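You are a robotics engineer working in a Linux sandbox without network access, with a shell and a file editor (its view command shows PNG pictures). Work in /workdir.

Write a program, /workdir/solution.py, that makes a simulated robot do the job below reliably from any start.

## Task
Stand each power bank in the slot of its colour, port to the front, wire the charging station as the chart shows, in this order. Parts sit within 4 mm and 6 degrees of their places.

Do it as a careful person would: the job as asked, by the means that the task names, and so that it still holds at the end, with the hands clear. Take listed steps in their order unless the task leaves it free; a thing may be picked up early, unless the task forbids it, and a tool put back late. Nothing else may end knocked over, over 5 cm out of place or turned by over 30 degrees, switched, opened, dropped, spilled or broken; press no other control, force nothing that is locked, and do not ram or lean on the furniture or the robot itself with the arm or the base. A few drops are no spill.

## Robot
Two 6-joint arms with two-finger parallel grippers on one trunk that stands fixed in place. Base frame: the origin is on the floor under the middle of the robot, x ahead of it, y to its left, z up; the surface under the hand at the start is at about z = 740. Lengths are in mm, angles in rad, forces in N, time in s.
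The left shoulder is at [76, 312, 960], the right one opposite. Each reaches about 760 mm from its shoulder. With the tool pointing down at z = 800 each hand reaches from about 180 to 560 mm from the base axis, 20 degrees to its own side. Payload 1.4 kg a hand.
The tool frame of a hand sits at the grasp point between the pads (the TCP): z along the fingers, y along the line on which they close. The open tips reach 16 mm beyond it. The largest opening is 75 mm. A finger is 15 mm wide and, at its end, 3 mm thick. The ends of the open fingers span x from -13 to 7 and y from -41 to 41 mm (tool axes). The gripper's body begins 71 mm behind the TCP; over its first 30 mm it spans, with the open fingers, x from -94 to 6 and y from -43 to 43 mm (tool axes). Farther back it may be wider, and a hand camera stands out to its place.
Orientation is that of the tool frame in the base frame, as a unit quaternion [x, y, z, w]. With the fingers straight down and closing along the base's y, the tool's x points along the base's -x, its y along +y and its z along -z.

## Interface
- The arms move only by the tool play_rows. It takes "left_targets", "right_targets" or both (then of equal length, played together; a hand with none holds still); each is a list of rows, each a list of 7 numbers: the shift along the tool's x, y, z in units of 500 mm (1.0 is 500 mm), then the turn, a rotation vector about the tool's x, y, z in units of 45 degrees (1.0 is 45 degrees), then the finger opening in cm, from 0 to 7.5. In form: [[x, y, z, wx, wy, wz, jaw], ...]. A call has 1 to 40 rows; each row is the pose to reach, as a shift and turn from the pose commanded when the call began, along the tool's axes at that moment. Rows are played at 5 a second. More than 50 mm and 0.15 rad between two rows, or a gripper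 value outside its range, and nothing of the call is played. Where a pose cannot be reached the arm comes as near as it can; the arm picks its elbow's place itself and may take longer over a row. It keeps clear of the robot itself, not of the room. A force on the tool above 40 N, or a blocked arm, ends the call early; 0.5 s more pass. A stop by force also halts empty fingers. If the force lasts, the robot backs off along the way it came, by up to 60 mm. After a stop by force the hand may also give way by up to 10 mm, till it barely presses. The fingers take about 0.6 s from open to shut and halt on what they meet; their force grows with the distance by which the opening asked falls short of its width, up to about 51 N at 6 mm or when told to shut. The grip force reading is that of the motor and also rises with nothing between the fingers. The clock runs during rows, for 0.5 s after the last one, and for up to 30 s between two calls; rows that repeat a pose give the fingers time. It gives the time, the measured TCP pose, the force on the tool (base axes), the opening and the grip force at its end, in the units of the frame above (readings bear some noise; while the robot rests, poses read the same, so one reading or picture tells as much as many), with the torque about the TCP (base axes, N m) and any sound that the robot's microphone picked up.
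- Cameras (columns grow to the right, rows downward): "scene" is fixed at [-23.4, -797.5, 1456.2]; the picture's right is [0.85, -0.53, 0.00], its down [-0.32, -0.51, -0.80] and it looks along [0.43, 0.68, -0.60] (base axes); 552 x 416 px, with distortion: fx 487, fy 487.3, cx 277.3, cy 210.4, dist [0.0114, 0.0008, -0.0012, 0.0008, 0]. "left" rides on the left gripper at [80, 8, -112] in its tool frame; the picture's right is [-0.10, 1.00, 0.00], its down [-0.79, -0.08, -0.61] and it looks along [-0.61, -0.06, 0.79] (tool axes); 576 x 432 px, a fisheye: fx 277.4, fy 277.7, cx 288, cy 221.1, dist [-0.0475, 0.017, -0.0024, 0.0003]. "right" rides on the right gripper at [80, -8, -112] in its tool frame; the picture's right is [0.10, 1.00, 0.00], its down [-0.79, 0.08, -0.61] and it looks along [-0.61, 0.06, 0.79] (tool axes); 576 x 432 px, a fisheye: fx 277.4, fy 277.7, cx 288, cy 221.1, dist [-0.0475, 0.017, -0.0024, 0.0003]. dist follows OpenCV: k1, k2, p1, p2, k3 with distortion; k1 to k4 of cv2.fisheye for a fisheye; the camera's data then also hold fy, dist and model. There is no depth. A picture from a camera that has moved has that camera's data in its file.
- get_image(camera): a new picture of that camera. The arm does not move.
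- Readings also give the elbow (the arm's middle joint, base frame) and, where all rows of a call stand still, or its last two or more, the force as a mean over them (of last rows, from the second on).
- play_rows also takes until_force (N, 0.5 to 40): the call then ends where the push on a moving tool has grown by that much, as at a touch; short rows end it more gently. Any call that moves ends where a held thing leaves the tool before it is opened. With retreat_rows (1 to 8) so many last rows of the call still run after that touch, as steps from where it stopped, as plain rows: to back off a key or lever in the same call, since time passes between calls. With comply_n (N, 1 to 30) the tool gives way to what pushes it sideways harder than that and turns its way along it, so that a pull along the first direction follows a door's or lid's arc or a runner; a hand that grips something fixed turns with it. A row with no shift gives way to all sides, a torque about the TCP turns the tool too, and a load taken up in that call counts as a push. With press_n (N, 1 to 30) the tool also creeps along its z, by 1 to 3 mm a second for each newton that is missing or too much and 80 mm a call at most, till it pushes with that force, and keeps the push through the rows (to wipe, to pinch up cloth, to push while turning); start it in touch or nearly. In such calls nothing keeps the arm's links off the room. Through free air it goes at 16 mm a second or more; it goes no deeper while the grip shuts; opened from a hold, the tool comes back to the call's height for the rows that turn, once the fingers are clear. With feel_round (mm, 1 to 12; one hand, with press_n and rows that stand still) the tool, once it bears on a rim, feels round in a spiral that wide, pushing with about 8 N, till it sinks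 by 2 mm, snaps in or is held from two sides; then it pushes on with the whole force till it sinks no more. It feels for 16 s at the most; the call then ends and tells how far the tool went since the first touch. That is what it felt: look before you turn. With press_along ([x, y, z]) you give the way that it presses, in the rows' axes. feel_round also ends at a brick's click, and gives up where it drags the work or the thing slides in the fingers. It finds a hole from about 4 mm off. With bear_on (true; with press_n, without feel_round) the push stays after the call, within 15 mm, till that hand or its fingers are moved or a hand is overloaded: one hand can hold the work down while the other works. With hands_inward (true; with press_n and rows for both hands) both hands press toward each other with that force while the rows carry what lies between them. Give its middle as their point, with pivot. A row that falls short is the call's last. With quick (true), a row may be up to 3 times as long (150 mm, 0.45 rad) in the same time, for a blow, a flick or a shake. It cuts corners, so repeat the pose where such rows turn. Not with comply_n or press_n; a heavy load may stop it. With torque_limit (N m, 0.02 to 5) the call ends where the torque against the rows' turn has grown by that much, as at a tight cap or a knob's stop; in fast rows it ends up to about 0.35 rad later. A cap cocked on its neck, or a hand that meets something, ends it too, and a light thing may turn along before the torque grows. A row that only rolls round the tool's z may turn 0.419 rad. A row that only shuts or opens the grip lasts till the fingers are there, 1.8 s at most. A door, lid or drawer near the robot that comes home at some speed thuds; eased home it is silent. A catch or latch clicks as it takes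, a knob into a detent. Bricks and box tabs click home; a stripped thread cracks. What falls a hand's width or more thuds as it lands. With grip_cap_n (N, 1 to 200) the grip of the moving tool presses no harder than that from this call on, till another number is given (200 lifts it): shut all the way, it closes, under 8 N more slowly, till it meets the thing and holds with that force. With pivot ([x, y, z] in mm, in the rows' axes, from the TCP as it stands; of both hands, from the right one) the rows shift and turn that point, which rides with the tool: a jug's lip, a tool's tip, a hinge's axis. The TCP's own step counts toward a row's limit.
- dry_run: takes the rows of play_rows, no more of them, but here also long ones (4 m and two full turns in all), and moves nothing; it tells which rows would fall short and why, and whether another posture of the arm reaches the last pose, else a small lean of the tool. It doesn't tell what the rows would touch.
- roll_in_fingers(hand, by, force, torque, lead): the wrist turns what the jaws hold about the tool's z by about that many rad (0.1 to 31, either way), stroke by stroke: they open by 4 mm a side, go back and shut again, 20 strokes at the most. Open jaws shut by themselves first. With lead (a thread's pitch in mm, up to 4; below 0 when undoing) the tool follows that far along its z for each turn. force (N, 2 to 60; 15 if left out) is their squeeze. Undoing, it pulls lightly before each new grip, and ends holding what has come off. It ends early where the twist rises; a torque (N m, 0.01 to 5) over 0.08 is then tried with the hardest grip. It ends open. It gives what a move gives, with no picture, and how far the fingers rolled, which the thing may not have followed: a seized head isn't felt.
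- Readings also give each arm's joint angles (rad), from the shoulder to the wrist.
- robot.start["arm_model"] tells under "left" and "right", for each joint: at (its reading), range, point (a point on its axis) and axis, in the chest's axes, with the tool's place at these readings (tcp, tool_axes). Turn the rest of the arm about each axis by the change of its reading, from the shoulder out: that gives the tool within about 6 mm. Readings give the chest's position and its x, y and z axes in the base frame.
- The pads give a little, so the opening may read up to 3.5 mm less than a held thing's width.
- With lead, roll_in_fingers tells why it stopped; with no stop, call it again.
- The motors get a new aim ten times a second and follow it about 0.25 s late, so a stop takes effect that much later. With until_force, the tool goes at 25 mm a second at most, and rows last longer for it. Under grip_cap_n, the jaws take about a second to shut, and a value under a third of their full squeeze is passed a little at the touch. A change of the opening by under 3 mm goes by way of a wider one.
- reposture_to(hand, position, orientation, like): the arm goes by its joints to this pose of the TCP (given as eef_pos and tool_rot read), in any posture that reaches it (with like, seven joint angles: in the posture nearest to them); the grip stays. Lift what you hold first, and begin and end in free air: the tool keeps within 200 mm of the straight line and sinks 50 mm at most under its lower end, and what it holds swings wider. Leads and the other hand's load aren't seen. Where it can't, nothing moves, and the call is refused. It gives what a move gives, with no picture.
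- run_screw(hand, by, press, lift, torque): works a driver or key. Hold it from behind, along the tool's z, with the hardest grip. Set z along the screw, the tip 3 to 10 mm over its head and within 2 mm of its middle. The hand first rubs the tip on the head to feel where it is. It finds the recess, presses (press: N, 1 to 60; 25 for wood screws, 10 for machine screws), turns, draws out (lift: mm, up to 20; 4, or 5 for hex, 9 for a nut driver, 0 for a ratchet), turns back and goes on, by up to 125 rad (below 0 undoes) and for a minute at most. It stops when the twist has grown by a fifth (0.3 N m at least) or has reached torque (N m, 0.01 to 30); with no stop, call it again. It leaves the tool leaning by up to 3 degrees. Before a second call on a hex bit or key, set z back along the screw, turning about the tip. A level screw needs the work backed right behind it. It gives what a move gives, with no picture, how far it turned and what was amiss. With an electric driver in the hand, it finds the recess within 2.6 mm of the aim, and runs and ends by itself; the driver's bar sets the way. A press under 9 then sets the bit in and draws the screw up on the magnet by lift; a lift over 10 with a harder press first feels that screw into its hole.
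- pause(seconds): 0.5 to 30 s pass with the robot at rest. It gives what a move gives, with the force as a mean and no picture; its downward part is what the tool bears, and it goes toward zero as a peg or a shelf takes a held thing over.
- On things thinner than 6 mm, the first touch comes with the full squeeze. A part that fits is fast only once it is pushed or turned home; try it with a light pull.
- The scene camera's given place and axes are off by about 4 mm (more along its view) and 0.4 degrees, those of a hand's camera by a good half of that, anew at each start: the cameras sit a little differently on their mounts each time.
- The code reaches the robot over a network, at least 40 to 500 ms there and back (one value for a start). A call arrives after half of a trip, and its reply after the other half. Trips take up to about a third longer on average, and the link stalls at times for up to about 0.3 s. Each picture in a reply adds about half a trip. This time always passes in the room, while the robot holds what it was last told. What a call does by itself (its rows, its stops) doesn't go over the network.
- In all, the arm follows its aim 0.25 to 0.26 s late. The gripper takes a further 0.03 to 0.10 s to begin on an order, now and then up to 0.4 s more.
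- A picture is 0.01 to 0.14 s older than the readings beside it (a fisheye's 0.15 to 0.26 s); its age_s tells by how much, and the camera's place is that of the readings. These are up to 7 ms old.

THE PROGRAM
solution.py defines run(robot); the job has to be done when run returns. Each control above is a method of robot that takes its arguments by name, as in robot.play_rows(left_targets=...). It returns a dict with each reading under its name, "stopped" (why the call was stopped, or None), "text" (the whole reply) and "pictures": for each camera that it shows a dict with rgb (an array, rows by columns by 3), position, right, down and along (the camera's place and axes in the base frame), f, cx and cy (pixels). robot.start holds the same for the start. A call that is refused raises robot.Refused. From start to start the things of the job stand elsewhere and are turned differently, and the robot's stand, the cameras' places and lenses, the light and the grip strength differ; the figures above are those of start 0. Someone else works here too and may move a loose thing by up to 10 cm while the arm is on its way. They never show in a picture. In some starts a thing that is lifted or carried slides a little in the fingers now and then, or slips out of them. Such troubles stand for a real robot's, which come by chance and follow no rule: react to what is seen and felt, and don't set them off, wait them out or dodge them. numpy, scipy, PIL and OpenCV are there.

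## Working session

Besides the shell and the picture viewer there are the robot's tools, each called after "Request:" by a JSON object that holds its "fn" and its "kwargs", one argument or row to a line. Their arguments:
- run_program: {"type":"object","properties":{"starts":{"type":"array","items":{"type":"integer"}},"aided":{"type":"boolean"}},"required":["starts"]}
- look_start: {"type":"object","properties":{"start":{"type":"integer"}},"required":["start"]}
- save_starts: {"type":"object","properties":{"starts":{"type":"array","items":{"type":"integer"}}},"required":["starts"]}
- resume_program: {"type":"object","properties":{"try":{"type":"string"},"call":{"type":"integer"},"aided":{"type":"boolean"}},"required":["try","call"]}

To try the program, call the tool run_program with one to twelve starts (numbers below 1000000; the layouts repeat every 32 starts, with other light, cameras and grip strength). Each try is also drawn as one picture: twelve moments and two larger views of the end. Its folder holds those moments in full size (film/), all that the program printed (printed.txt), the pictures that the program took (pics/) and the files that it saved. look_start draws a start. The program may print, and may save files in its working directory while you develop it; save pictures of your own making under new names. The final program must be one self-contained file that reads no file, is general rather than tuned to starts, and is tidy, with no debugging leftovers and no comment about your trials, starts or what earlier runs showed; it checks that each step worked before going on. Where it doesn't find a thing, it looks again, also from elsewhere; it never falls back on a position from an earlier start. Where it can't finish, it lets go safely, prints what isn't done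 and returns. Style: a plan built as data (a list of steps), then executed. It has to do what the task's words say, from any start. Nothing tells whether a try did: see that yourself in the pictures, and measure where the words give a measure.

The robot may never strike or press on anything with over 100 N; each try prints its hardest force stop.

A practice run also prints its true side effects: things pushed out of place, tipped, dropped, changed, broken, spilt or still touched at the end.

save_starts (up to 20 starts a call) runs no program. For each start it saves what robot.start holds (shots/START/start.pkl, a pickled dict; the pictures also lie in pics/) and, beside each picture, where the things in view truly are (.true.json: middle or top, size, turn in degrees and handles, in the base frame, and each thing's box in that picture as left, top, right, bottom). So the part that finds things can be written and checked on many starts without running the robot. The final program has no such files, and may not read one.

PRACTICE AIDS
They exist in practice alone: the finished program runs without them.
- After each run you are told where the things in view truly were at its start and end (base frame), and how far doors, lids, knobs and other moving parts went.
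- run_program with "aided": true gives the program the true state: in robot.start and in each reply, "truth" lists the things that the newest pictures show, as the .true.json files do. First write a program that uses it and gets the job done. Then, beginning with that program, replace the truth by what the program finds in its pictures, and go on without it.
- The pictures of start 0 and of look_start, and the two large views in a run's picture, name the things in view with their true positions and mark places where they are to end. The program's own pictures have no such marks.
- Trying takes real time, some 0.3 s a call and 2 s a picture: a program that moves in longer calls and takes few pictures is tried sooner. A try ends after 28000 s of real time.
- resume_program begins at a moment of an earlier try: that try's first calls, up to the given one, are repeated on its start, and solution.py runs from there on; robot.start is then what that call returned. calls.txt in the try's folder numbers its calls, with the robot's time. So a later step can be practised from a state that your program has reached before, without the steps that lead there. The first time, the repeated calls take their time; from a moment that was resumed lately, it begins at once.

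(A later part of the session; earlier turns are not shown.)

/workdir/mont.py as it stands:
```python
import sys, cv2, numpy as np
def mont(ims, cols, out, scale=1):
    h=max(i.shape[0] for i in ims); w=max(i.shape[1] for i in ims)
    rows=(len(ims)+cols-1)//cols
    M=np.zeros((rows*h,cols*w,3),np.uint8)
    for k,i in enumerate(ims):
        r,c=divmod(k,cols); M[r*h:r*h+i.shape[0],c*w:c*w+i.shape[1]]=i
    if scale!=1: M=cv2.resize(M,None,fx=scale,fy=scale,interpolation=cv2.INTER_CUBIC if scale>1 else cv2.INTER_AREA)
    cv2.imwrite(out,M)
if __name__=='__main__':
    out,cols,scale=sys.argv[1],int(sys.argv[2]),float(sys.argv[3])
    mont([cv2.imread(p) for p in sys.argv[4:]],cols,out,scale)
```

```bash
cd /workdir && cat src/80_job.py
```

```text
# ---------------------------------------------------------------- looking and moving about

PARKED = {"left": np.array([25, -12, 95, 72, 0, 0]) * DEG, "right": np.array([-25, -12, 95, 72, 0, 0]) * DEG}
FIRST_VIEWS = [(30, 40, -15, 25, 350), (20, 150, -60, 25, 330), (20, 260, 0, 10, 320)]   # x, y, yaw, lean, range
SEARCH_SPOTS = np.r_[grid([-120], [-480, -300, -120, 60, 240, 420]), grid([50, 230], [-480, 420]),
                     [(230, 250), (150, -330), (150, 0)]]
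LEVELS = [70, 100, 140, 190, 260, 330]      # heights at which the fingertips may travel
CELL = 4.0


class Workplace:
    """The two arms, the station, and what is known of the loose things."""

    def __init__(self, robot):
        self.link, self.bearings = Link(robot), Bearings()
        self.arms = {hand: Arm(self.link, hand, self.bearings) for hand in SHOULDERS}
        self.banks = {ink: Thing("bank", ink) for ink in SLOTS}
        self.leads = {ink: [Thing("large", ink), Thing("small", ink)] for ink in LEAST_INK}
        self.leads["dark"] = [Thing("round", "dark"), Thing("round", "dark")]
        self.cells = np.stack(np.meshgrid(*[np.arange(*span, CELL) for span in TABLE_TOP.T], [0], indexing="ij"),
                              -1)[:, :, 0]
        self.bare = np.zeros(self.cells.shape[:2], bool)        # where the table was last seen empty
        self.last_places = {}                                   # about where things are whose pose is lost
        self.station_known = self.surveyed = False
        self.chart = pose((200, 0, 0))                          # in the station's frame
        self.active = None

    @property
    def station(self):
        return self.bearings.station

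    def things(self):
        return list(self.banks.values()) + [plug for lead in self.leads.values() for plug in lead]

    def partner(self, plug):
        return next(other for other in self.leads[plug.ink] if other is not plug)

    def slot(self, bank):
        return self.station @ pose(IN_SLOT + (0, SLOTS[bank.ink], 0))

    def place_of(self, thing):
        return self.last_places.get(thing) if thing.pose is None else thing.pose[:3, 3]

    def lose(self, thing, place):
        """Notes that a thing now lies somewhere near this place."""
        thing.pose, self.last_places[thing] = None, np.r_[place[:2], TABLE]

    def port_y(self, port):
        if port in HUB_PORTS:
            return HUB_PORTS[port][1]
        return OTHER_PORTS[port] if port in OTHER_PORTS else SLOTS[port.split()[0]]

    def mouth(self, port):
        """A frame in the mouth of a port, with x pointing into it."""
        if port.endswith("bank"):
            return self.banks[port.split()[0]].pose @ pose(BANK_PORT)
        return self.station @ pose((0, self.port_y(port), PORT_HEIGHT))

    def home(self, thing):
        return self.slot(thing) if thing.is_bank else self.mouth(thing.port) @ pose((-thing.size[0] / 2, 0, 0))

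    def local(self, point):
        return apply(inv(self.station), point)

    def standing(self, *ignored):
        """The things that stand in the way: banks, and plugs that are in their ports."""
        held = [arm.held for arm in self.arms.values()]
        return [thing for thing in self.things() if thing.pose is not None and (thing.is_bank or thing.placed)
                and thing not in ignored and thing not in held]

    def obstacles(self, *ignored):
        """What stands on the table, as (pose, boxes in that frame)."""
        chart = self.station @ self.chart
        return [(self.station, STATION.boxes), (chart @ CHART_LEAN, CHART_BOARD), (chart, CHART_FOOT)] \
            + [(thing.pose, thing.shape.boxes[:3]) for thing in self.standing(*ignored)]

    def room(self, *ignored):
        known = self.obstacles(*ignored) + [(self.station, np.r_[RACK, WALL])] if self.station_known else []
        return Room([(np.eye(4), ROBOT_BODY)] + known)

    def is_bare(self, points):
        cells = np.round((self.local(points)[:, :2] - TABLE_TOP[0]) / CELL).astype(int)
        return ((cells >= 0) & (cells < self.bare.shape)).all() and self.bare[cells[:, 0], cells[:, 1]].all()

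    # ---- moving

    def balls(self, arm, opening=None):
        opening = max(arm.jaw, arm.opening) if opening is None else opening
        if arm.held is None:
            return hand_balls(opening)
        return np.r_[hand_balls(arm.opening), thing_balls(arm.held, arm.hold)]

    def use(self, arm):
        """Gets the other arm out of the way."""
        if self.active not in (None, arm):
            self.move(self.active, PARKED[self.active.hand], rest=0)
        self.active = arm

    def move(self, arm, q, jaw=None, rest=3, height=0):
        """Takes the arm through free air to these joint angles, by the lowest clear way above `height`."""
        room, balls, start = self.room(), self.balls(arm, max(arm.jaw, jaw or 0)), arm.joints

        def gap(posture):
            T = arm.tool_at(posture)
            return min(room.clearance(T, balls), over_table(T, balls))

        def tip(posture):
            return apply(arm.tool_at(posture), FINGERTIP)

        def wanted(posture):
            return min(25, *[least + 0.35 * np.hypot(*(tip(posture) - place)[:2]) for place, least in ends])

        def climb(posture, level):
            rise = TABLE + level - tip(posture)[2]
            return [posture] + [raised(arm, posture, part) for part in np.arange(rise, 5, -90)[::-1]]

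        ends = [(tip(end), gap(end) - 3) for end in (start, q)]
        tethered = arm.held is not None and not arm.held.is_bank and self.partner(arm.held).placed
        ways = []
        for level in [height] + [level for level in LEVELS[:3 if tethered else None] if level > height]:
            path = swing(climb(start, level) + climb(q, level)[::-1])
            gaps = np.array([gap(posture) for posture in path])
            shortfall = max(0, ([wanted(posture) for posture in path] - gaps).max())
            if gaps.min() > min(6, ends[0][1], ends[1][1]) - 4:
                ways.append((shortfall ** 2 / 10 + level / 30, path))
            if ways and shortfall < 3:
                break
        if not ways:
            raise Trouble(f"no clear way for the {arm.hand} arm")
        arm.follow(min(ways, key=lambda way: way[0])[1], rest, jaw)
        if rest and apart(arm.tool, arm.tool_at(q)) > 30:
            arm.play([arm.joints])
            raise Trouble(f"the {arm.hand} arm was held up")

    def park(self):
        for arm in self.arms.values():
            try:
                self.move(arm, PARKED[arm.hand])
            except Trouble:
                arm.take_aim(PARKED[arm.hand])

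    def go(self, arm, T, **options):
        q = arm.reach(T)
        self.use(arm)
        self.move(arm, q, **options)

    # ---- looking

    def look(self, arm):
        """Takes a picture, and takes fresh bearings from the station if it shows."""
        picture = Picture(self.link.call("get_image", camera=arm.hand)["pictures"][arm.hand])
        if arm.mount is None:
            self.find_fingers(arm, picture)
        for part in hand_parts(arm.opening):
            picture.cover(apply(inv(arm.mount), part), 1)
        view = View(picture, arm.camera)
        if not self.station_known:
            station = spot_station(view)
            self.bearings.state[[0, 1, 3]] = *station[:2, 3], heading(station)
        if self.sight_station(arm, view):
            view.station = self.station
        view.camera = arm.camera
        points = apply(self.station, self.cells)
        pixels = view.pixels(points)
        seen = picture.shows(pixels) & (np.linalg.norm(points - view.camera[:3, 3], axis=-1) < 450)
        self.bare[seen] = picture.nearest(ndimage.binary_erosion(view.masks["bare"]), pixels[seen])
        return view

    def find_fingers(self, arm, picture):
        """Finds how the camera really sits on the hand."""
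        given, shape = inv(picture.camera) @ arm.read_pose, finger_shape(arm.opening)
        fit = fit_shape(picture, shape, best_swing(picture, shape, given, 12), spread(2.5, 0.3),
                        (6, 4, 3, 2, 2), given)
        if fit.share < 0.7:
            raise Trouble(f"the {arm.hand} fingers don't show well")
        arm.mount = inv(fit.pose)

    def sight_station(self, arm, view):
        """Fits the station and the banks in its slots to a view, and corrects the bearings by it."""
        banks = [bank for bank in self.banks.values() if bank.placed]
        shape = station_shape(*[(bank.ink, round(self.local(bank.pose[:3, 3])[1], 1)) for bank in banks])
        hidden = np.zeros(view.picture.clear.shape, bool)
        for thing in self.standing(*banks):
            hidden |= view.outline_of(thing.pose, thing.shape.boxes, 2)
        if arm.held is not None:
            hidden |= view.outline_of(arm.tool @ arm.hold, arm.held.shape.boxes, 2)
        picture, before = view.picture.without(hidden), self.station
        expected, doubt = inv(arm.camera) @ before, self.bearings.doubt(arm)
        unsure = np.sqrt(np.trace(doubt[:3, :3])) > 9
        for rough in (True,) if unsure else (False, True):
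            seen = best_swing(picture, shape, expected, 35 if unsure else 15, (-4, -2, 0, 2, 4)) \
                if rough else expected
            fit = fit_shape(picture, shape, seen, 9 * doubt + spread(2, 0.5),
                            (10, 8, 6, 4, 3, 2, 2) if unsure else (6, 4, 2, 2), expected)
            if fit.share > 0.55 and fit.found > (90 if unsure else 40):
                self.bearings.correct(arm, fit)
                self.station_known = True
                for thing in self.things():
                    if thing.pose is not None:
                        thing.pose = self.station @ inv(before) @ thing.pose
                return True
        return False

    def survey(self):
        """Shows both cameras the station from several sides, and notes the things that they see."""
        views = []
        for arm in self.arms.values():
            arm.take_aim(PARKED[arm.hand])
        for hand, side in (("right", -1), ("left", 1)):
            for x, y, yaw, lean, distance in FIRST_VIEWS:
                station = self.station if self.station_known else pose((480, 0, TABLE))
                try:
                    self.go(self.arms[hand], viewpoint(apply(station, (x, side * y, 0)), side * yaw * DEG,
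                                                       lean * DEG, distance), jaw=WIDE_OPEN)
                    views.append(self.look(self.arms[hand]))
                except Trouble:
                    continue
        views = [view for view in views if view.station is not None]
        if len(views) < 3 or any(arm.mount is None for arm in self.arms.values()):
            raise Trouble("the station wasn't found")
        for view in views:
            view.camera, view.station = self.station @ inv(view.station) @ view.camera, self.station
        self.chart = inv(self.station) @ spot_chart(views, self.station)
        for view in views:
            for things in [[bank] for bank in self.banks.values()] + list(self.leads.values()):
                self.spot(view, things, farthest=480)
        self.surveyed = True

    def look_from(self, poses, point, ignored=()):
        """Takes a picture from the first of these (arm, tool pose) that has a free view of the point."""
        room, balls, blocking = self.room(), hand_balls(WIDE_OPEN), self.room(*ignored)
        for arm, T in poses:
            ray = np.c_[np.linspace(point, apply(T, EYE), 16)[1:], np.zeros(15)]
            if arm.joints_for(T, 2 * DEG) is not None and over_table(T, balls) > 30 \
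                    and room.clearance(T, balls) > 20 and blocking.clearance(np.eye(4), ray) > 3:
                with contextlib.suppress(Trouble):
                    self.go(arm, T, jaw=WIDE_OPEN)
                    return self.look(arm)
        return None

    def look_at(self, point, distance=230, turn=0, ignored=(), steep=False):
        """Brings the nearer camera to where it sees this point well, and takes a picture."""
        ways = sorted(grid([0, 60, 120], [-5, 10, 25, 40][not steep:], [0, -30, 30, -60, 60]),
                      key=lambda way: way[0] / 3 + way[1] + abs(way[2] - turn))
        return self.look_from(
            ((arm, viewpoint(point, bearing(arm, point) / 2 + yaw * DEG, lean * DEG, distance + farther))
             for arm in self.nearest_arms(point) for farther, lean, yaw in ways), point, ignored)

    def look_for_port(self, bank):
        """Looks at one end of a bank, to tell which of them has the port."""
        ways = sorted(grid([0, 1], [0, -20, 20, -40, 40], [30, 40, 20], [210, 270]),
                      key=lambda way: abs(way[1]) + abs(way[2] - 30) + way[3] / 4)
        middle = bank.pose[:3, 3]
        for skipped in range(2):
            poses = [(arm, viewpoint(apply(bank.pose, BANK_PORT * (1 - 2 * back)),
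                                     heading(bank.pose) + (180 * back + yaw) * DEG, lean * DEG, distance))
                     for back, yaw, lean, distance in ways[24 * skipped:] for arm in self.nearest_arms(middle)]
            view = self.look_from(poses, middle, [bank])
            if view is None or not self.spot(view, [bank]) or bank.port_seen:
                return

    def nearest_arms(self, point):
        return sorted(self.arms.values(), key=lambda arm: np.linalg.norm(point - SHOULDERS[arm.hand])
                      - 90 * (arm is self.active))

    def hidden(self, view, wanted):
        """The part of a picture that the station, the chart or other things fill."""
        hidden = view.outline_of(self.station, GAPS if wanted[0].ink == "dark" else [], 2)
        if not wanted[0].is_bank:
            hidden |= view.off_table(self.station)
        for T, boxes in self.obstacles(*wanted):
            hidden |= view.outline_of(T, boxes, 8 if boxes is CHART_BOARD else 2)
        return hidden

    def spot(self, view, things, farthest=np.inf):
        """Looks for a bank, or for the loose plugs of a lead, in a view. Returns those that it saw.

        With `farthest`, only a sighting that is nearer than that and than the last one counts.
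        """
        hidden = self.hidden(view, things)
        if things[0].is_bank:
            bank, fit = things[0], None
            if bank.pose is not None and apart(bank.pose, self.slot(bank)) < 25:
                fit = spot_slotted(view, bank, [bank.pose, self.slot(bank) @ pose((0, 0, 4), ry(5 * DEG))])
            fit = fit or spot_bank(view, bank, hidden)
            sightings = [] if fit is None else [("bank", fit)]
        else:
            sightings = spot_plugs(view, sorted({plug.kind for plug in things}), things[0].ink, hidden)
        seen = []
        for kind, fit in sightings:
            distance, place = apart(fit.pose, view.camera), apply(inv(self.station), fit.pose[:3, 3])
            alike = [thing for thing in things if thing.kind == kind and thing not in seen]
            if not alike or (np.abs(place[:2] - TABLE_TOP.mean(0)) > np.ptp(TABLE_TOP, axis=0) / 2 + 10).any():
                continue
            thing = min(alike, key=lambda one: 25 if one.pose is None else apart(one.pose, fit.pose))
            if distance < farthest and (farthest == np.inf or thing.pose is None or distance < thing.range):
                thing.pose = self.facing(view, thing, levelled(thing, fit.pose, view.camera[:3, 3]))
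                thing.range = distance
                seen.append(thing)
        return seen

    def facing(self, view, thing, T):
        """Turns a bank's fitted pose round if the port is at its other end."""
        if not thing.is_bank:
            return T
        before = self.station if thing.pose is None else thing.pose
        both = sorted([T, T @ HALF_TURN], key=lambda one: -one[:3, 0] @ before[:3, 0])
        thing.port_seen &= bool(apart(T, before) < 25 and both[0][:3, 0] @ before[:3, 0] > 0.8)
        for one in both:
            port = spot_port(view, thing.ink, one)
            if port is not None and not 0.5 * PLAIN_PORT < port[0] < 1.5 * PLAIN_PORT:
                thing.port_seen = True
                return one if port[0] > PLAIN_PORT else one @ HALF_TURN
        return both[0]

    def find(self, wanted, turn=0):
        """Looks closely at a bank or at loose plugs of a lead; searches the table if they aren't there.

        Returns those of the wanted things that it saw.
        """
        first = wanted[0]
        things = wanted if first.is_bank else [plug for plug in self.leads[first.ink] if not plug.placed]
        things = wanted + [thing for thing in things if thing not in wanted]
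        known = [self.place_of(thing) for thing in things if self.place_of(thing) is not None]
        if not first.is_bank and self.partner(first).placed:
            known.append(self.partner(first).pose[:3, 3] * [1, 1, 0] + TABLE * UP - 90 * self.station[:3, 0])
        spots = sorted(apply(self.station, np.c_[SEARCH_SPOTS, np.zeros(len(SEARCH_SPOTS))]),
                       key=lambda spot: np.linalg.norm(spot - (known + [self.station[:3, 3]])[0]))
        looks = [(place, 230 if first.pose is not None else 280, turn) for place in known[:1]]
        looks += [(place, 300, turn + 40) for place in known] + [(spot, 300, yaw) for yaw in (turn, -50) for spot in spots]
        for place, distance, yaw in looks:
            view = self.look_at(place, distance, yaw, things)
            seen = [] if view is None else self.spot(view, things)
            if seen and not any(thing in wanted and thing.range < 330 for thing in seen):
                nearer = min(seen, key=lambda thing: thing not in wanted)
                view = self.look_at(nearer.pose[:3, 3], 230 if nearer in wanted else 300, turn - 30, things)
                seen = seen if view is None else self.spot(view, things)
            if any(thing in wanted for thing in seen):
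                return [thing for thing in seen if thing in wanted]
        raise Trouble(f"the {first} wasn't found")
```

```bash
cd /workdir && cat dev/lg.sh; cat dev/pv.py; bash dev/lg.sh 20 37 | grep -n -E "===|TROUBLE|STOPPED|rest |rake|rub|TOUCH|AFTER|see_held|lay|see_gap|press_home|found|recover" | cut -c1-220 | tail -40
```

```text
#!/bin/bash
# lg.sh RUN START from to
f=$(ls -d /workdir/runs/$(printf %03d $1)_start$2)/log.txt
awk -v a=${3:-0} -v b=${4:-99999} '$1+0>=a && $1+0<=b' $f | sed -E 's/ +/ /g; s/ p-?0\.0 r-?0\.0//; s/\[ /[/g; s/ st True//; s/\.0([],])/\1/g; s/ tilt(0|90) z\[740, 7[0-9]+\]//' | cut -c1-${5:-170}
# pv.py RUNDIR-prefix out cols zoom x0 y0 x1 y1 n n n...   (n = picture index in rec.pkl by call number)
import sys,glob,pickle,cv2,numpy as np
sys.path.insert(0,'/workdir')
from mont import mont
def rdir(a):
    a=str(a).split('_'); return glob.glob(f'/workdir/runs/{int(a[0]):03d}_start'+(a[1] if len(a)>1 else '*'))[0]
def recs(a):
    f=open(rdir(a)+'/rec.pkl','rb'); out=[]
    while True:
        try: out.append(pickle.load(f))
        except Exception: return out
def dec(r):
    if isinstance(r,dict) and r.get('pictures'):
        r=dict(r); r['pictures']={c:{**p,'rgb':cv2.imdecode(p['rgb'],1)} for c,p in r['pictures'].items()}
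    return r
if __name__=='__main__':
    R=recs(sys.argv[1]); cols=int(sys.argv[2]); k=float(sys.argv[3]); x0,y0,x1,y1=map(int,sys.argv[4].split(',')) if ',' in sys.argv[4] else (0,0,576,432); ims=[]
    idx=[]
    for a in sys.argv[5:]:
        if '-' in a: lo,hi=map(int,a.split('-')); idx+=[i for i in range(lo,min(hi+1,len(R))) if R[i][0]=='get_image']
        else: idx.append(int(a))
    for i in idx:
        for c,p in dec(R[i][2])['pictures'].items():
            im=p['rgb'][...,::-1]; im=im[y0:y1,x0:x1]; im=cv2.resize(im if c=='scene' else im[::-1,::-1],None,fx=k,fy=k,interpolation=cv2.INTER_CUBIC if k>=1 else cv2.INTER_AREA)
            cv2.putText(im,f'{i} {c[0]}',(2,15),0,.5,(0,255,255)); ims.append(im)
    mont(ims,cols,'/workdir/v/a.png')
124: 153 323 found green bank [-53.8 181.1 11.1] h30.2 p-0.0 r90.0 300 turn -30 | true power [403, 138, 759] h119
128: 159 336 found green bank [-51.6 177.2 11. ] h25.2 p-0.0 r90.0 298 turn -25 | true power [403, 138, 759] h119
129: 159 336 TROUBLE in fetch : no good grip on the green bank
130: 159 336 recover
131: 159 336 === stand green bank
133: 161 340 found green bank [-53.3 175.9 11. ] h24.5 p0.0 r90.0 227 turn -24 | true power [403, 138, 759] h119
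136: 165 347 found green bank [-53.7 181. 11.1] h29.6 p-0.0 r90.0 299 turn -30 | true power [403, 138, 759] h119
140: 171 359 found green bank [-50.4 177.6 11. ] h24.9 p-0.0 r90.0 299 turn -25 | true power [403, 138, 759] h119
142: 173 362 found green bank [-53.7 175.7 11. ] h24.2 p-0.0 r90.0 227 turn -24 | true power [403, 138, 759] h119
146: 179 374 found green bank [-53.7 180.9 11.1] h29.8 p0.0 r90.0 300 turn -30 | true power [403, 138, 759] h119
149: 183 383 found green bank [-52.1 177. 11. ] h25.2 p0.0 r90.0 298 turn -25 | true power [403, 138, 759] h119
153: 189 395 found green bank [-52.8 179.2 11. ] h28.8 p-0.0 r90.0 298 turn -29 | true power [403, 138, 759] h119
156: 193 402 found green bank [-53.7 180.8 11.1] h29.5 p0.0 r90.0 299 turn -29 | true power [403, 138, 759] h119
160: 199 415 found green bank [-49.3 178.2 11.1] h25.3 p0.0 r90.0 300 turn -25 | true power [403, 138, 759] h119
161: 199 415 TROUBLE in fetch : no good grip on the green bank
162: 199 415 recover
163: 199 415 === stand green bank
165: 201 418 found green bank [-63.4 192.5 28.1] h25.9 208 turn -26 | true power [403, 138, 759] h119
171: 209 433 found green bank [-53.6 180.4 11.1] h29.0 p-0.0 r90.0 299 turn -29 | true power [403, 138, 759] h119
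175: 215 446 found green bank [-52. 177.3 11.1] h25.7 p0.0 r90.0 298 turn -26 | true power [403, 138, 759] h119
177: 217 449 found green bank [-53.6 175.8 11.1] h24.2 p0.0 r90.0 228 turn -24 | true power [403, 138, 759] h119
181: 223 461 found green bank [-53.9 181.1 11.1] h30.1 p0.0 r90.0 300 turn -30 | true power [403, 138, 759] h119
184: 227 470 found green bank [-51.9 177. 11.1] h25.1 p-0.0 r90.0 299 turn -25 | true power [403, 138, 759] h119
187: 231 479 found green bank [-53.1 176.5 11.1] h24.9 p-0.0 r90.0 227 turn -25 | true power [403, 138, 759] h119
190: 235 486 found green bank [-53.7 181.2 11.1] h29.7 p0.0 r90.0 300 turn -30 | true power [403, 138, 759] h119
194: 241 499 found green bank [-51.6 177.1 11.1] h25.0 p0.0 r90.0 297 turn -25 | true power [403, 138, 759] h119
195: 241 499 TROUBLE in fetch : no good grip on the green bank
196: 241 499 recover
197: 241 499 === stand green bank
199: 243 502 found green bank [-53.3 175.9 11.1] h24.4 p0.0 r90.0 227 turn -24 | true power [403, 138, 759] h119
202: 247 509 found green bank [-53.8 180.9 11.1] h29.9 p0.0 r90.0 299 turn -30 | true power [403, 138, 759] h119
206: 253 522 found green bank [-51.2 177.3 11.1] h24.8 p-0.0 r90.0 299 turn -25 | true power [403, 138, 759] h119
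208: 255 525 found green bank [-53.6 175.8 11.1] h24.3 p0.0 r90.0 227 turn -24 | true power [403, 138, 759] h119
212: 261 537 found green bank [-53.9 181. 11.1] h29.9 p-0.0 r90.0 301 turn -30 | true power [403, 138, 759] h119
215: 265 546 found green bank [-51.8 177.2 11.1] h25.5 p0.0 r90.0 298 turn -26 | true power [403, 138, 759] h119
218: 269 555 found green bank [-53.2 176.2 11.1] h24.5 p0.0 r90.0 227 turn -24 | true power [403, 138, 759] h119
221: 273 562 found green bank [-53.9 181.1 11.1] h30.2 p-0.0 r90.0 300 turn -30 | true power [403, 138, 759] h119
225: 279 575 found green bank [-52.2 177.1 11.1] h25.7 p-0.0 r90.0 299 turn -26 | true power [403, 138, 759] h119
226: 279 575 TROUBLE in fetch : no good grip on the green bank
227: 279 575 recover
```

```bash
cd /workdir && bash dev/lg.sh 20 37 85 130 200 | tail -60; python3 dev/pv.py 20_37 3 0.9 - 100-125
```

```text
 85 187 look [-53. 176.] left
 87 190 look [-53. 177.] left
 87 190 found green bank [-53.8 181.1 10.9] h29.9 p0.0 r90.0 301 turn -30 | true power [403, 138, 759] h119
 89 195 see_again False [-53.8 181.1 10.9] h29.9 p0.0 r90.0 fit 0.13/8 | true power [403, 138, 759] h119
 91 200 look [-54. 181.] left
 93 203 look [-54. 181.] left
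 93 203 found green bank [-52. 176.9 11. ] h25.3 p-0.0 r90.0 298 turn -25 | true power [403, 138, 759] h119
 95 206 look [-52. 177.] left
 95 206 found green bank [-53.2 175.7 11. ] h24.3 p0.0 r90.0 228 turn -24 | true power [403, 138, 759] h119
 97 211 see_again False [-53.2 175.7 11. ] h24.3 p0.0 r90.0 fit 0.00/0 | true power [403, 138, 759] h119
 99 215 look [-53. 176.] left
 101 219 look [-53. 176.] left
 101 219 found green bank [-53.8 181.1 11.1] h30.0 p-0.0 r90.0 300 turn -30 | true power [403, 138, 759] h119
 103 224 look [-54. 181.] left
 105 228 look [-54. 181.] left
 105 228 found green bank [-51.1 177.4 11.1] h25.3 p0.0 r90.0 298 turn -25 | true power [403, 138, 759] h119
 107 232 see_again False [-51.1 177.4 11.1] h25.3 p0.0 r90.0 fit 0.10/6 | true power [403, 138, 759] h119
 109 236 look [-51. 177.] left
 109 236 found green bank [-53.3 176.1 11.1] h24.5 p-0.0 r90.0 227 turn -24 | true power [403, 138, 759] h119
 111 240 look [-53. 176.] left
 113 243 look [-53. 176.] left
 113 243 found green bank [-54.2 181. 11. ] h30.1 p0.0 r90.0 301 turn -30 | true power [403, 138, 759] h119
 115 248 see_again False [-54.2 181. 11. ] h30.1 p0.0 r90.0 fit 0.06/3 | true power [403, 138, 759] h119
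 117 253 look [-54. 181.] left
 119 256 look [-54. 181.] left
 119 256 found green bank [-52.3 177.1 11. ] h25.9 p-0.0 r90.0 299 turn -26 | true power [403, 138, 759] h119
 119 256 TROUBLE in fetch : no good grip on the green bank
 119 256 recover
 119 256 === stand green bank
 121 260 look [-52. 177.] left
 123 263 look [-52. 177.] left
 123 263 found green bank [-52.8 179.2 11. ] h28.6 p0.0 r90.0 297 turn -29 | true power [403, 138, 759] h119
 125 266 look [-53. 179.] left
 127 270 look [-53. 179.] left
 127 270 found green bank [-53.5 180.9 11.1] h29.6 p-0.0 r90.0 299 turn -30 | true power [403, 138, 759] h119
 129 275 see_again False [-53.5 180.9 11.1] h29.6 p-0.0 r90.0 fit 0.14/9 | true power [403, 138, 759] h119
```

View /workdir/v/a.png

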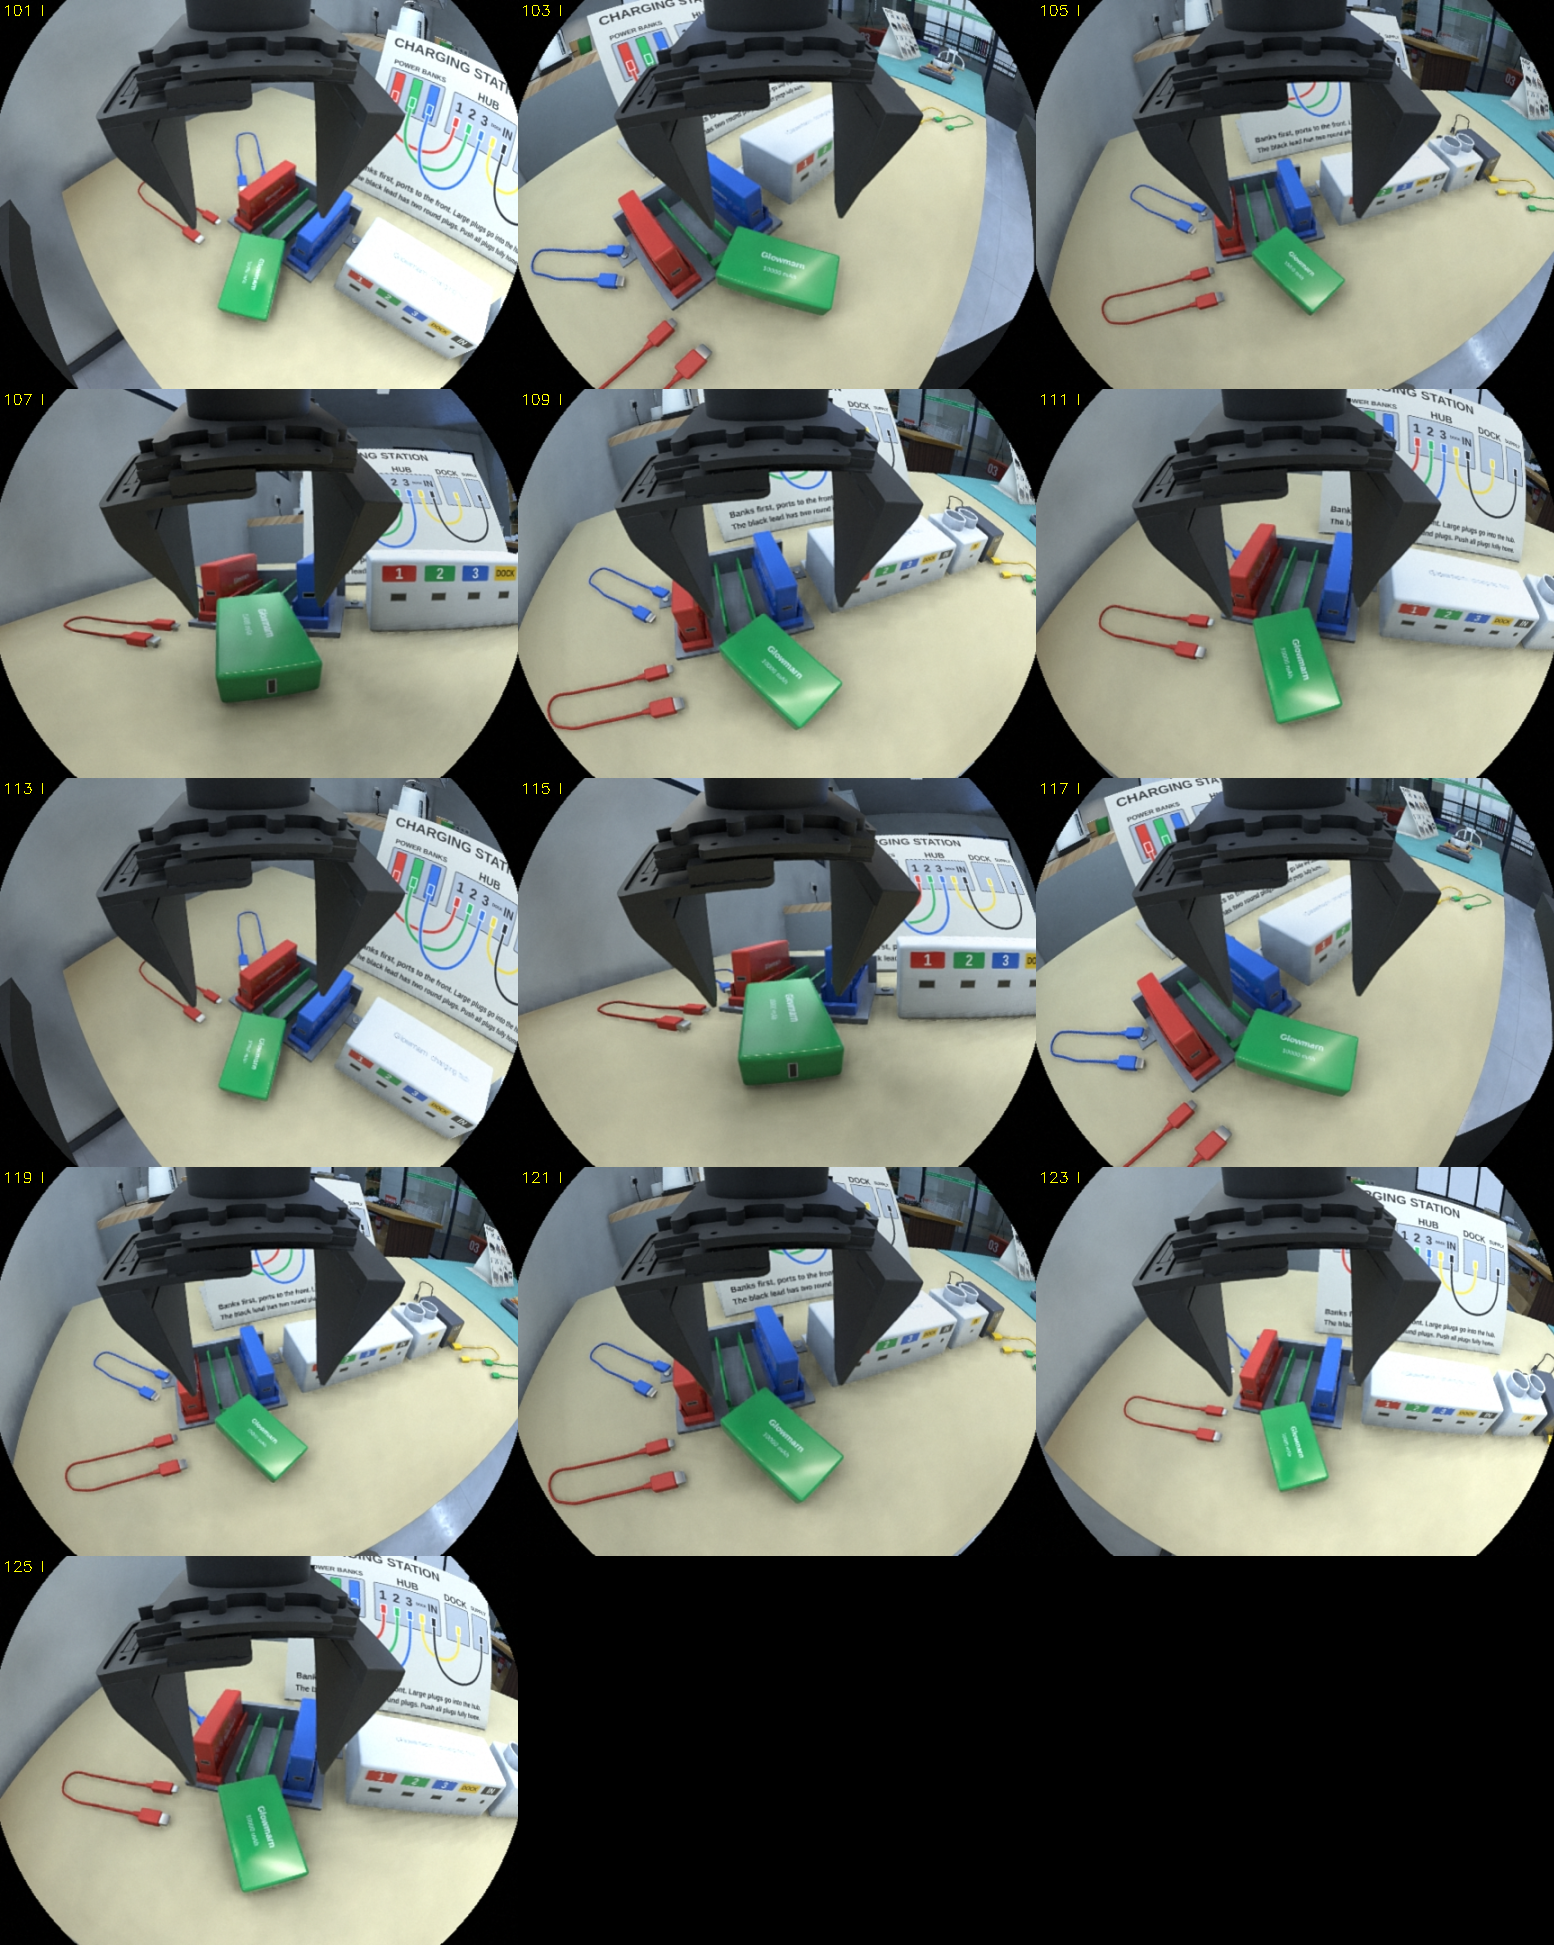

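```bash
cd /workdir && cat src/60_sight.py; bash dev/lg.sh 20 37 60 86 200
```

```text
# ---------------------------------------------------------------- finding things in a picture

PLAIN_PORT = 0.22
FARTHEST = 1100.0               # nothing of the job lies farther from the robot
TABLE_COLOUR = np.array([200.0, 190, 150])
LEAST_INK = {"red": 0.15, "green": 0.08, "blue": 0.1, "yellow": 0.17}


def corners(box):
    """Points on the edges of a box."""
    return grid(*np.linspace(box[0], box[1], 3).T)


class View:
    """A picture, where its camera stood, and the colours in it, judged against the table's."""

    def __init__(self, picture, camera):
        self.picture, self.camera = picture, camera
        self.station = None                 # the station's pose, if it shows
        spots = self.pixels(grid(np.arange(260, 700, 15), np.arange(-560, 600, 15), [TABLE]))
        spots = spots[picture.shows(spots)]
        samples = picture.nearest(picture.rgb, spots) if len(spots) > 20 else TABLE_COLOUR[None]
        warmth = (samples[:, 0] - samples[:, 2]) / (samples.sum(1) + 30)
        usual = (warmth > np.percentile(warmth, 30)) | (len(samples) == 1)
        table = np.median(samples[usual], 0)
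        inks = ink_maps(cv2.GaussianBlur(picture.rgb, (0, 0), 0.7) * (TABLE_COLOUR / np.maximum(table, 10)))
        light = ink_maps(TABLE_COLOUR)[4] - inks[..., 4]
        self.masks = {ink: inks[..., INKS.index(ink)] > least for ink, least in LEAST_INK.items()}
        self.tints = {ink: inks[..., INKS.index(ink)] > 0.2 * least for ink, least in LEAST_INK.items()}
        coloured = np.any(list(self.masks.values()), 0)
        self.masks["dark"] = (light < -0.2) & ~coloured
        self.masks["pale"] = (inks[..., 5] > -0.03) & (light > -0.1) & ~coloured
        self.masks["bare"] = (np.abs(inks[..., 5] + 0.088) < 0.045) & (light > -0.2) & ~coloured

    def pixels(self, points):
        return self.picture.project(apply(inv(self.camera), points))

    def on_level(self, pixels, height):
        """Where the rays through these pixels meet the level so high above the table."""
        rays = self.picture.rays(pixels) @ self.camera[:3, :3].T
        lengths = (TABLE + height - self.camera[2, 3]) / np.minimum(rays[:, 2], -1e-3)
        return self.camera[:3, 3] + rays * lengths[:, None]

    def outline_of(self, T, boxes, margin):
        """A mask of these boxes, grown by `margin` mm, in the frame T."""
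        mask = np.zeros(self.picture.clear.shape, np.uint8)
        for box in boxes:
            points = apply(inv(self.camera) @ T, corners(box + [[-margin], [margin]]))
            points = points[points[:, 2] > 1]
            if len(points) > 2:
                hull = cv2.convexHull(np.round(self.picture.project(points)).astype(np.int32))
                cv2.fillConvexPoly(mask, hull, 1)
        return mask > 0

    def off_table(self, station):
        """A mask of all that lies beyond the table's top."""
        rows, columns = np.mgrid[:self.picture.size[1]:4, :self.picture.size[0]:4]
        places = apply(inv(station), self.on_level(np.c_[columns.ravel(), rows.ravel()] + 1.5, 0))[:, :2]
        outside = ((places < TABLE_TOP[0] + (-5, 8)) | (places > TABLE_TOP[1] - 8)).any(1)
        return cv2.resize(outside.reshape(rows.shape).astype(np.uint8), self.picture.clear.shape[::-1],
                          interpolation=cv2.INTER_NEAREST) > 0

    def rate(self, layer, probes, weights, places, unknown):
        """For each place (x, y, heading) on the table, the weighted sum of a layer at the probes."""
        cos, sin = np.cos(places[:, 2:]), np.sin(places[:, 2:])
        x, y, z = probes.T
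        pixels = self.pixels(np.stack([places[:, :1] + cos * x - sin * y, places[:, 1:2] + sin * x + cos * y,
                                       0 * cos + z + TABLE], -1))
        return np.where(self.picture.shows(pixels), self.picture.nearest(layer, pixels), unknown) @ weights

    def fit(self, shape, T, covariance, reaches=(6, 4, 2, 2)):
        """Fits a shape that lies near the pose T; the fit's pose is in the base frame."""
        fit = fit_shape(self.picture, shape, inv(self.camera) @ T, covariance, reaches)
        fit.pose = self.camera @ fit.pose
        return fit


def soft(mask, blur):
    return cv2.GaussianBlur(mask.astype(np.float32), (0, 0), blur)


def place_pose(place, height=0.0):
    return pose((place[0], place[1], TABLE + height), rz(place[2]))


def spot_station(view):
    """The likeliest pose of the station, by the colours of its parts."""
    probes = {ink: grid([10, 50, 90], [y - 14, y + 14], [25]) for ink, y in SLOTS.items()}
    layers = {ink: soft(ndimage.binary_dilation(view.masks[ink], iterations=3), 2) for ink in SLOTS}
    probes.update(pale=grid([10, 75], [-200, -130, -90, -30, 30, 90], [65]),
                  dark=grid([10, 50, 95], [-282, -242], [65]),
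                  bare=grid([-25], [-260, -165, -60, 0, 60, 150, 250], [0]))
    layers.update({ink: soft(view.masks[ink], 2) for ink in ("pale", "dark", "bare")})
    best = np.array([500.0, 20, 0])
    for steps in (grid(np.arange(-130, 131, 10), np.arange(-260, 261, 10), np.arange(-16, 17, 4) * DEG),
                  grid(np.arange(-10, 11, 2), np.arange(-10, 11, 2), np.arange(-4, 4.1, 1) * DEG)):
        places = best + steps
        scores = sum(view.rate(layers[ink], points, np.ones(len(points)), places, 0.4)
                     for ink, points in probes.items())
        best = places[scores.argmax()]
    return place_pose(best)


def spot_chart(views, station):
    """The likeliest pose of the chart's foot, by the leads that are drawn on it."""
    turn = np.linspace(0, np.pi, 11)
    probes = {ink: apply(CHART_LEAN, np.c_[0 * turn, (a + b + (a - b) * np.cos(turn)) / 2,
                                           163 - (160 - low) * np.abs(np.sin(turn)) ** 0.75])
              for ink, (a, b, low) in CHART_LINES.items()}
    layers = []
    for view in views:
        view = copy.copy(view)
        view.picture = view.picture.without(view.outline_of(station, np.r_[STATION.boxes, GAPS], 2))
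        for ink, points in probes.items():
            mask = view.masks[ink] & (view.picture.clear > 0)
            thin = mask & ~ndimage.binary_opening(mask, np.ones((7, 7)))
            layers.append((view, points, ndimage.distance_transform_edt(~thin)))
    best = np.r_[apply(station, (220, 0, 0))[:2], heading(station)]
    for step, count, width in ((16, 8, 8), (5, 4, 4), (1.5, 3, 2)):
        span = np.arange(-count, count + 1) * step
        places = best + grid(span, span, span * 0.2 * DEG)
        scores = sum(view.rate(np.exp(-distance / width), points, np.ones(len(points)), places, 0.3)
                     for view, points, distance in layers)
        best = places[scores.argmax()]
    return place_pose(best)


def thick_spots(view, mask, height, least, most, spacing):
    """Places above the table where the mask is between `least` and `most` mm in radius."""
    depth = cv2.distanceTransform((mask & (view.picture.clear > 0)).astype(np.uint8), cv2.DIST_L2, 5)
    depth = cv2.GaussianBlur(depth, (0, 0), 1.0)
    rows, columns = np.nonzero((depth == cv2.dilate(depth, np.ones((5, 5), np.uint8))) & (depth > 1.3))
    if not len(rows):
        return []
    points = view.on_level(np.c_[columns, rows], height)
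    radii = depth[rows, columns] * np.linalg.norm(points - view.camera[:3, 3], axis=1) / view.picture.focal[0]
    spots = []
    for i in np.argsort(-radii):
        if least < radii[i] < most and np.hypot(*points[i, :2]) < FARTHEST \
                and all(np.linalg.norm(points[i] - p) > spacing for p in spots):
            spots.append(points[i])
    return spots


def spot_bank(view, bank, hidden):
    """The best fit of this bank anywhere on the table in the view, or None."""
    mask = view.masks[bank.ink] & ~hidden
    tint = view.tints[bank.ink] & ndimage.binary_dilation(mask, iterations=25) & ~hidden
    layer = 0.4 * soft(mask, 1.0) + 0.6 * soft(tint, 1.0) + 0.5 * hidden
    coarse = grid(np.arange(-36, 37, 9), np.arange(-36, 37, 9), np.arange(0, 180, 7.5) * DEG)
    fine = grid(np.arange(-8, 9, 2), np.arange(-8, 9, 2), np.arange(-8, 9, 2) * DEG)
    fits = []
    for stance, share, found in ((ON_EDGE[0], 0.55, 25), (FLAT[0], 0.68, 36), (ON_END[0], 0.68, 36)):
        size, guesses = np.abs(stance @ BANK), []
        inside = grid(np.linspace(-0.46, 0.46, 7), [-0.4, 0.4], [0.07, 0.5, 0.95]) * size
        for spot in thick_spots(view, mask, size[2] / 2, 7, 45, 30)[:3]:
            places = np.r_[spot[:2], 0] + coarse
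            places = places[view.rate(layer, inside, np.ones(len(inside)), places, 0.5).argmax()] + fine
            scores = view.rate(layer, inside, np.ones(len(inside)), places, 0.5)
            guesses.append(places[scores > scores.max() - 0.3].mean(0))
        if has_fallen(bank) and abs(upright(bank)[1][2] - size[2]) < 1:
            guesses.append(np.r_[bank.pose[:2, 3], heading(upright(bank)[0])])
        doubt = spread(np.abs([10, 10, 2] @ stance), np.abs([1, 1, 10] @ stance))
        for guess in guesses:
            for twist in (0, -12, 12, -24, 24):
                T = place_pose(guess, size[2] / 2) @ pose(axes=rz(twist * DEG) @ stance)
                fit = view.fit(bank.shape, T, doubt, (10, 7, 4, 2, 2))
                if fit.share > share and fit.found > found:
                    fits.append(fit)
                if not 0.3 < fit.share < 0.8:
                    break
    return max(fits, key=lambda fit: fit.found * fit.share, default=None)


def spot_slotted(view, bank, guesses):
    """The best fit of a bank that is in a slot, near one of these poses, or None."""
    shape, top = slotted_bank_shape(bank.ink), grid(np.linspace(-44, 44, 9), [-6, 0, 6], [BANK[2] / 2])
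    fits = []
    for T in guesses:
        fit = view.fit(shape, T, spread((3, 2, 3), (1, 3, 1)))
        pixels = view.pixels(apply(fit.pose, top))
        tinted = view.picture.nearest(view.tints[bank.ink], pixels[view.picture.shows(pixels)])
        if fit.share > 0.55 and fit.found > 15 and len(tinted) > 9 and tinted.mean() > 0.9:
            fits.append(fit)
    return max(fits, key=lambda fit: fit.share, default=None)


def spot_port(view, ink, T):
    """Looks for the port on the end of a bank that faces along the -x of T.

    Returns how plainly it shows (0 to 1) and its place across and up that end; None if that isn't in view.
    """
    eye = apply(inv(T), view.camera[:3, 3]) - BANK_PORT
    ys, zs = np.arange(-8.5, 8.6, 0.5), np.arange(-13, 17.1, 0.5)
    pixels = view.pixels(apply(T, BANK_PORT + grid([0], ys, zs))).reshape(len(ys), len(zs), 2)
    if np.linalg.norm(eye) > min(330, -eye[0] / 0.4) or not view.picture.shows(pixels).all():
        return None
    strength = ink_maps(view.picture.colours(pixels))[..., INKS.index(ink)]
    usual = np.median(strength, axis=1, keepdims=True)
    if np.median(usual) < LEAST_INK[ink]:
        return None
    lack = np.clip((usual - strength) / np.median(usual), -0.2, 1).astype(np.float32)
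    patch = cv2.blur(lack, (7, 19), borderType=cv2.BORDER_CONSTANT)
    plain = patch - np.maximum(np.roll(patch, 10, 1), np.roll(patch, -10, 1)).clip(0)
    i, j = np.unravel_index(plain.argmax(), plain.shape)
    weights = np.clip(lack - 0.2, 0, 0.5) * (np.abs(zs - zs[j]) < 4.5) + 1e-9
    return plain[i, j], weights.sum(1) @ ys / weights.sum(), weights.sum(0) @ zs / weights.sum()


PLUG_PROBES = np.r_[np.c_[grid([-10, -5, 0, 5, 10], [-3, 0, 3], [5]), np.ones(15)],
                    np.c_[grid([-16, -20, -25, -30], [0], [4]), np.full(4, 2.0)],
                    np.c_[grid([19, 22, 25], [0], [4]), np.full(3, -2.0)],
                    np.c_[grid([-8, 8], [-14, 14], [4]), np.full(4, -1.0)],
                    np.c_[grid([-22], [-9, 9], [4]), np.full(2, -1.5)]]


def fit_plug(view, kinds, ink, T):
    """The best (kind, fit) of a plug that lies near this pose, flat or on its edge."""
    fits = [(kind, view.fit(plug_shape(kind, ink), T @ pose(axes=rx(roll)),
                            spread((4, 3, 3), (3, 6, 6)), (5, 3, 2, 2)))
            for kind in kinds for roll in (0, np.pi / 2)[:1 if kind == "round" else 2]]
    return max(fits, key=lambda pair: pair[1].share - 0.1 * abs(pair[1].pose[2, 1]))


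def spot_plugs(view, kinds, ink, hidden):
    """All plugs of these kinds and this ink that lie in the view, as (kind, fit), the best first."""
    mask = view.masks[ink] & ~hidden
    layer = soft(mask, 0.8)
    around = grid(np.arange(-14, 15, 2), np.arange(-14, 15, 2), np.arange(0, 360, 8) * DEG)
    found = []
    for spot in thick_spots(view, mask, 5, 3.6, 18, 14)[:10]:
        places = around + np.r_[spot[:2], 0]
        scores = view.rate(layer, PLUG_PROBES[:, :3], PLUG_PROBES[:, 3], places, 0.3)
        change = places - places[scores.argmax()]
        rivals = [True, np.cos(change[:, 2]) < -0.5, np.hypot(*change[:, :2].T) > 11]
        fits = [fit_plug(view, kinds, ink, place_pose(places[i], 5))
                for i in [(scores * among).argmax() for among in rivals]
                if scores[i] > max(12, scores.max() - 7)]
        found += [(kind, fit) for kind, fit in fits if fit.share > 0.55 and fit.found > 15]
    found.sort(key=lambda pair: -pair[1].share)
    return [(kind, fit) for i, (kind, fit) in enumerate(found)
            if all(apart(fit.pose, other.pose) > 12 for _, other in found[:i])]


 60 134 stroke miss [-0.1 -0.5 0.1] F [0.5, -0.6, 2.1]
 61 135 shut 21.6
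 62 136 holding 21.6 hold [-1.8 0. -7.5] h-180.0 p-15.0 r0.0
 62 136 rest green bank [-82. 184. 28.] h45.0 [390. 132.2 775.8] yaw-137 lean-15 roll0
 65 150 see_held True fit 0.72/36 change [-0.8 -0.1 0.1 -0.1 -0.5 0. ] open 21.6
 66 152 release green bank [-83.5 184.1 28.2] h44.7 p-0.2 r0.6
 71 163 look [-84. 184.] left
 71 163 found green bank [-83.9 184.6 27.9] h44.9 231 turn -45 | true power [376, 144, 768] h45
 73 166 see_again True [-84.1 184.9 28. ] h44.8 fit 0.91/73 | true power [376, 144, 768] h45
 73 166 close_on left green bank [387.5 133.4 775.9] yaw43 lean-15 roll0 open 46 cost 0.0
 74 170 stroke miss [0.8 0.2 1.1] F [-0.9, -2, 1.8]
 75 171 shut 21.6
 76 172 holding 21.6 hold [-3. 0. -8.2] h0.0 p14.9 r0.0
 77 175 STOPPED stopped in row 10 (left hand): the held thing left the tool; the commanded pose is now the measured one
 79 177 TROUBLE in move : stopped in row 10 (left hand): the held thing left the tool; the commanded pose is now the measured one
 79 177 recover
 80 178 shut 0.0
 80 178 lose green bank [-34. 184.]
 81 180 === stand green bank
 83 183 look [-34. 183.] left
 83 183 found green bank [-53.3 176.5 10.9] h25.6 p0.0 r90.0 260 turn -26 | true power [403, 138, 759] h119
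 85 187 look [-53. 176.] left
```

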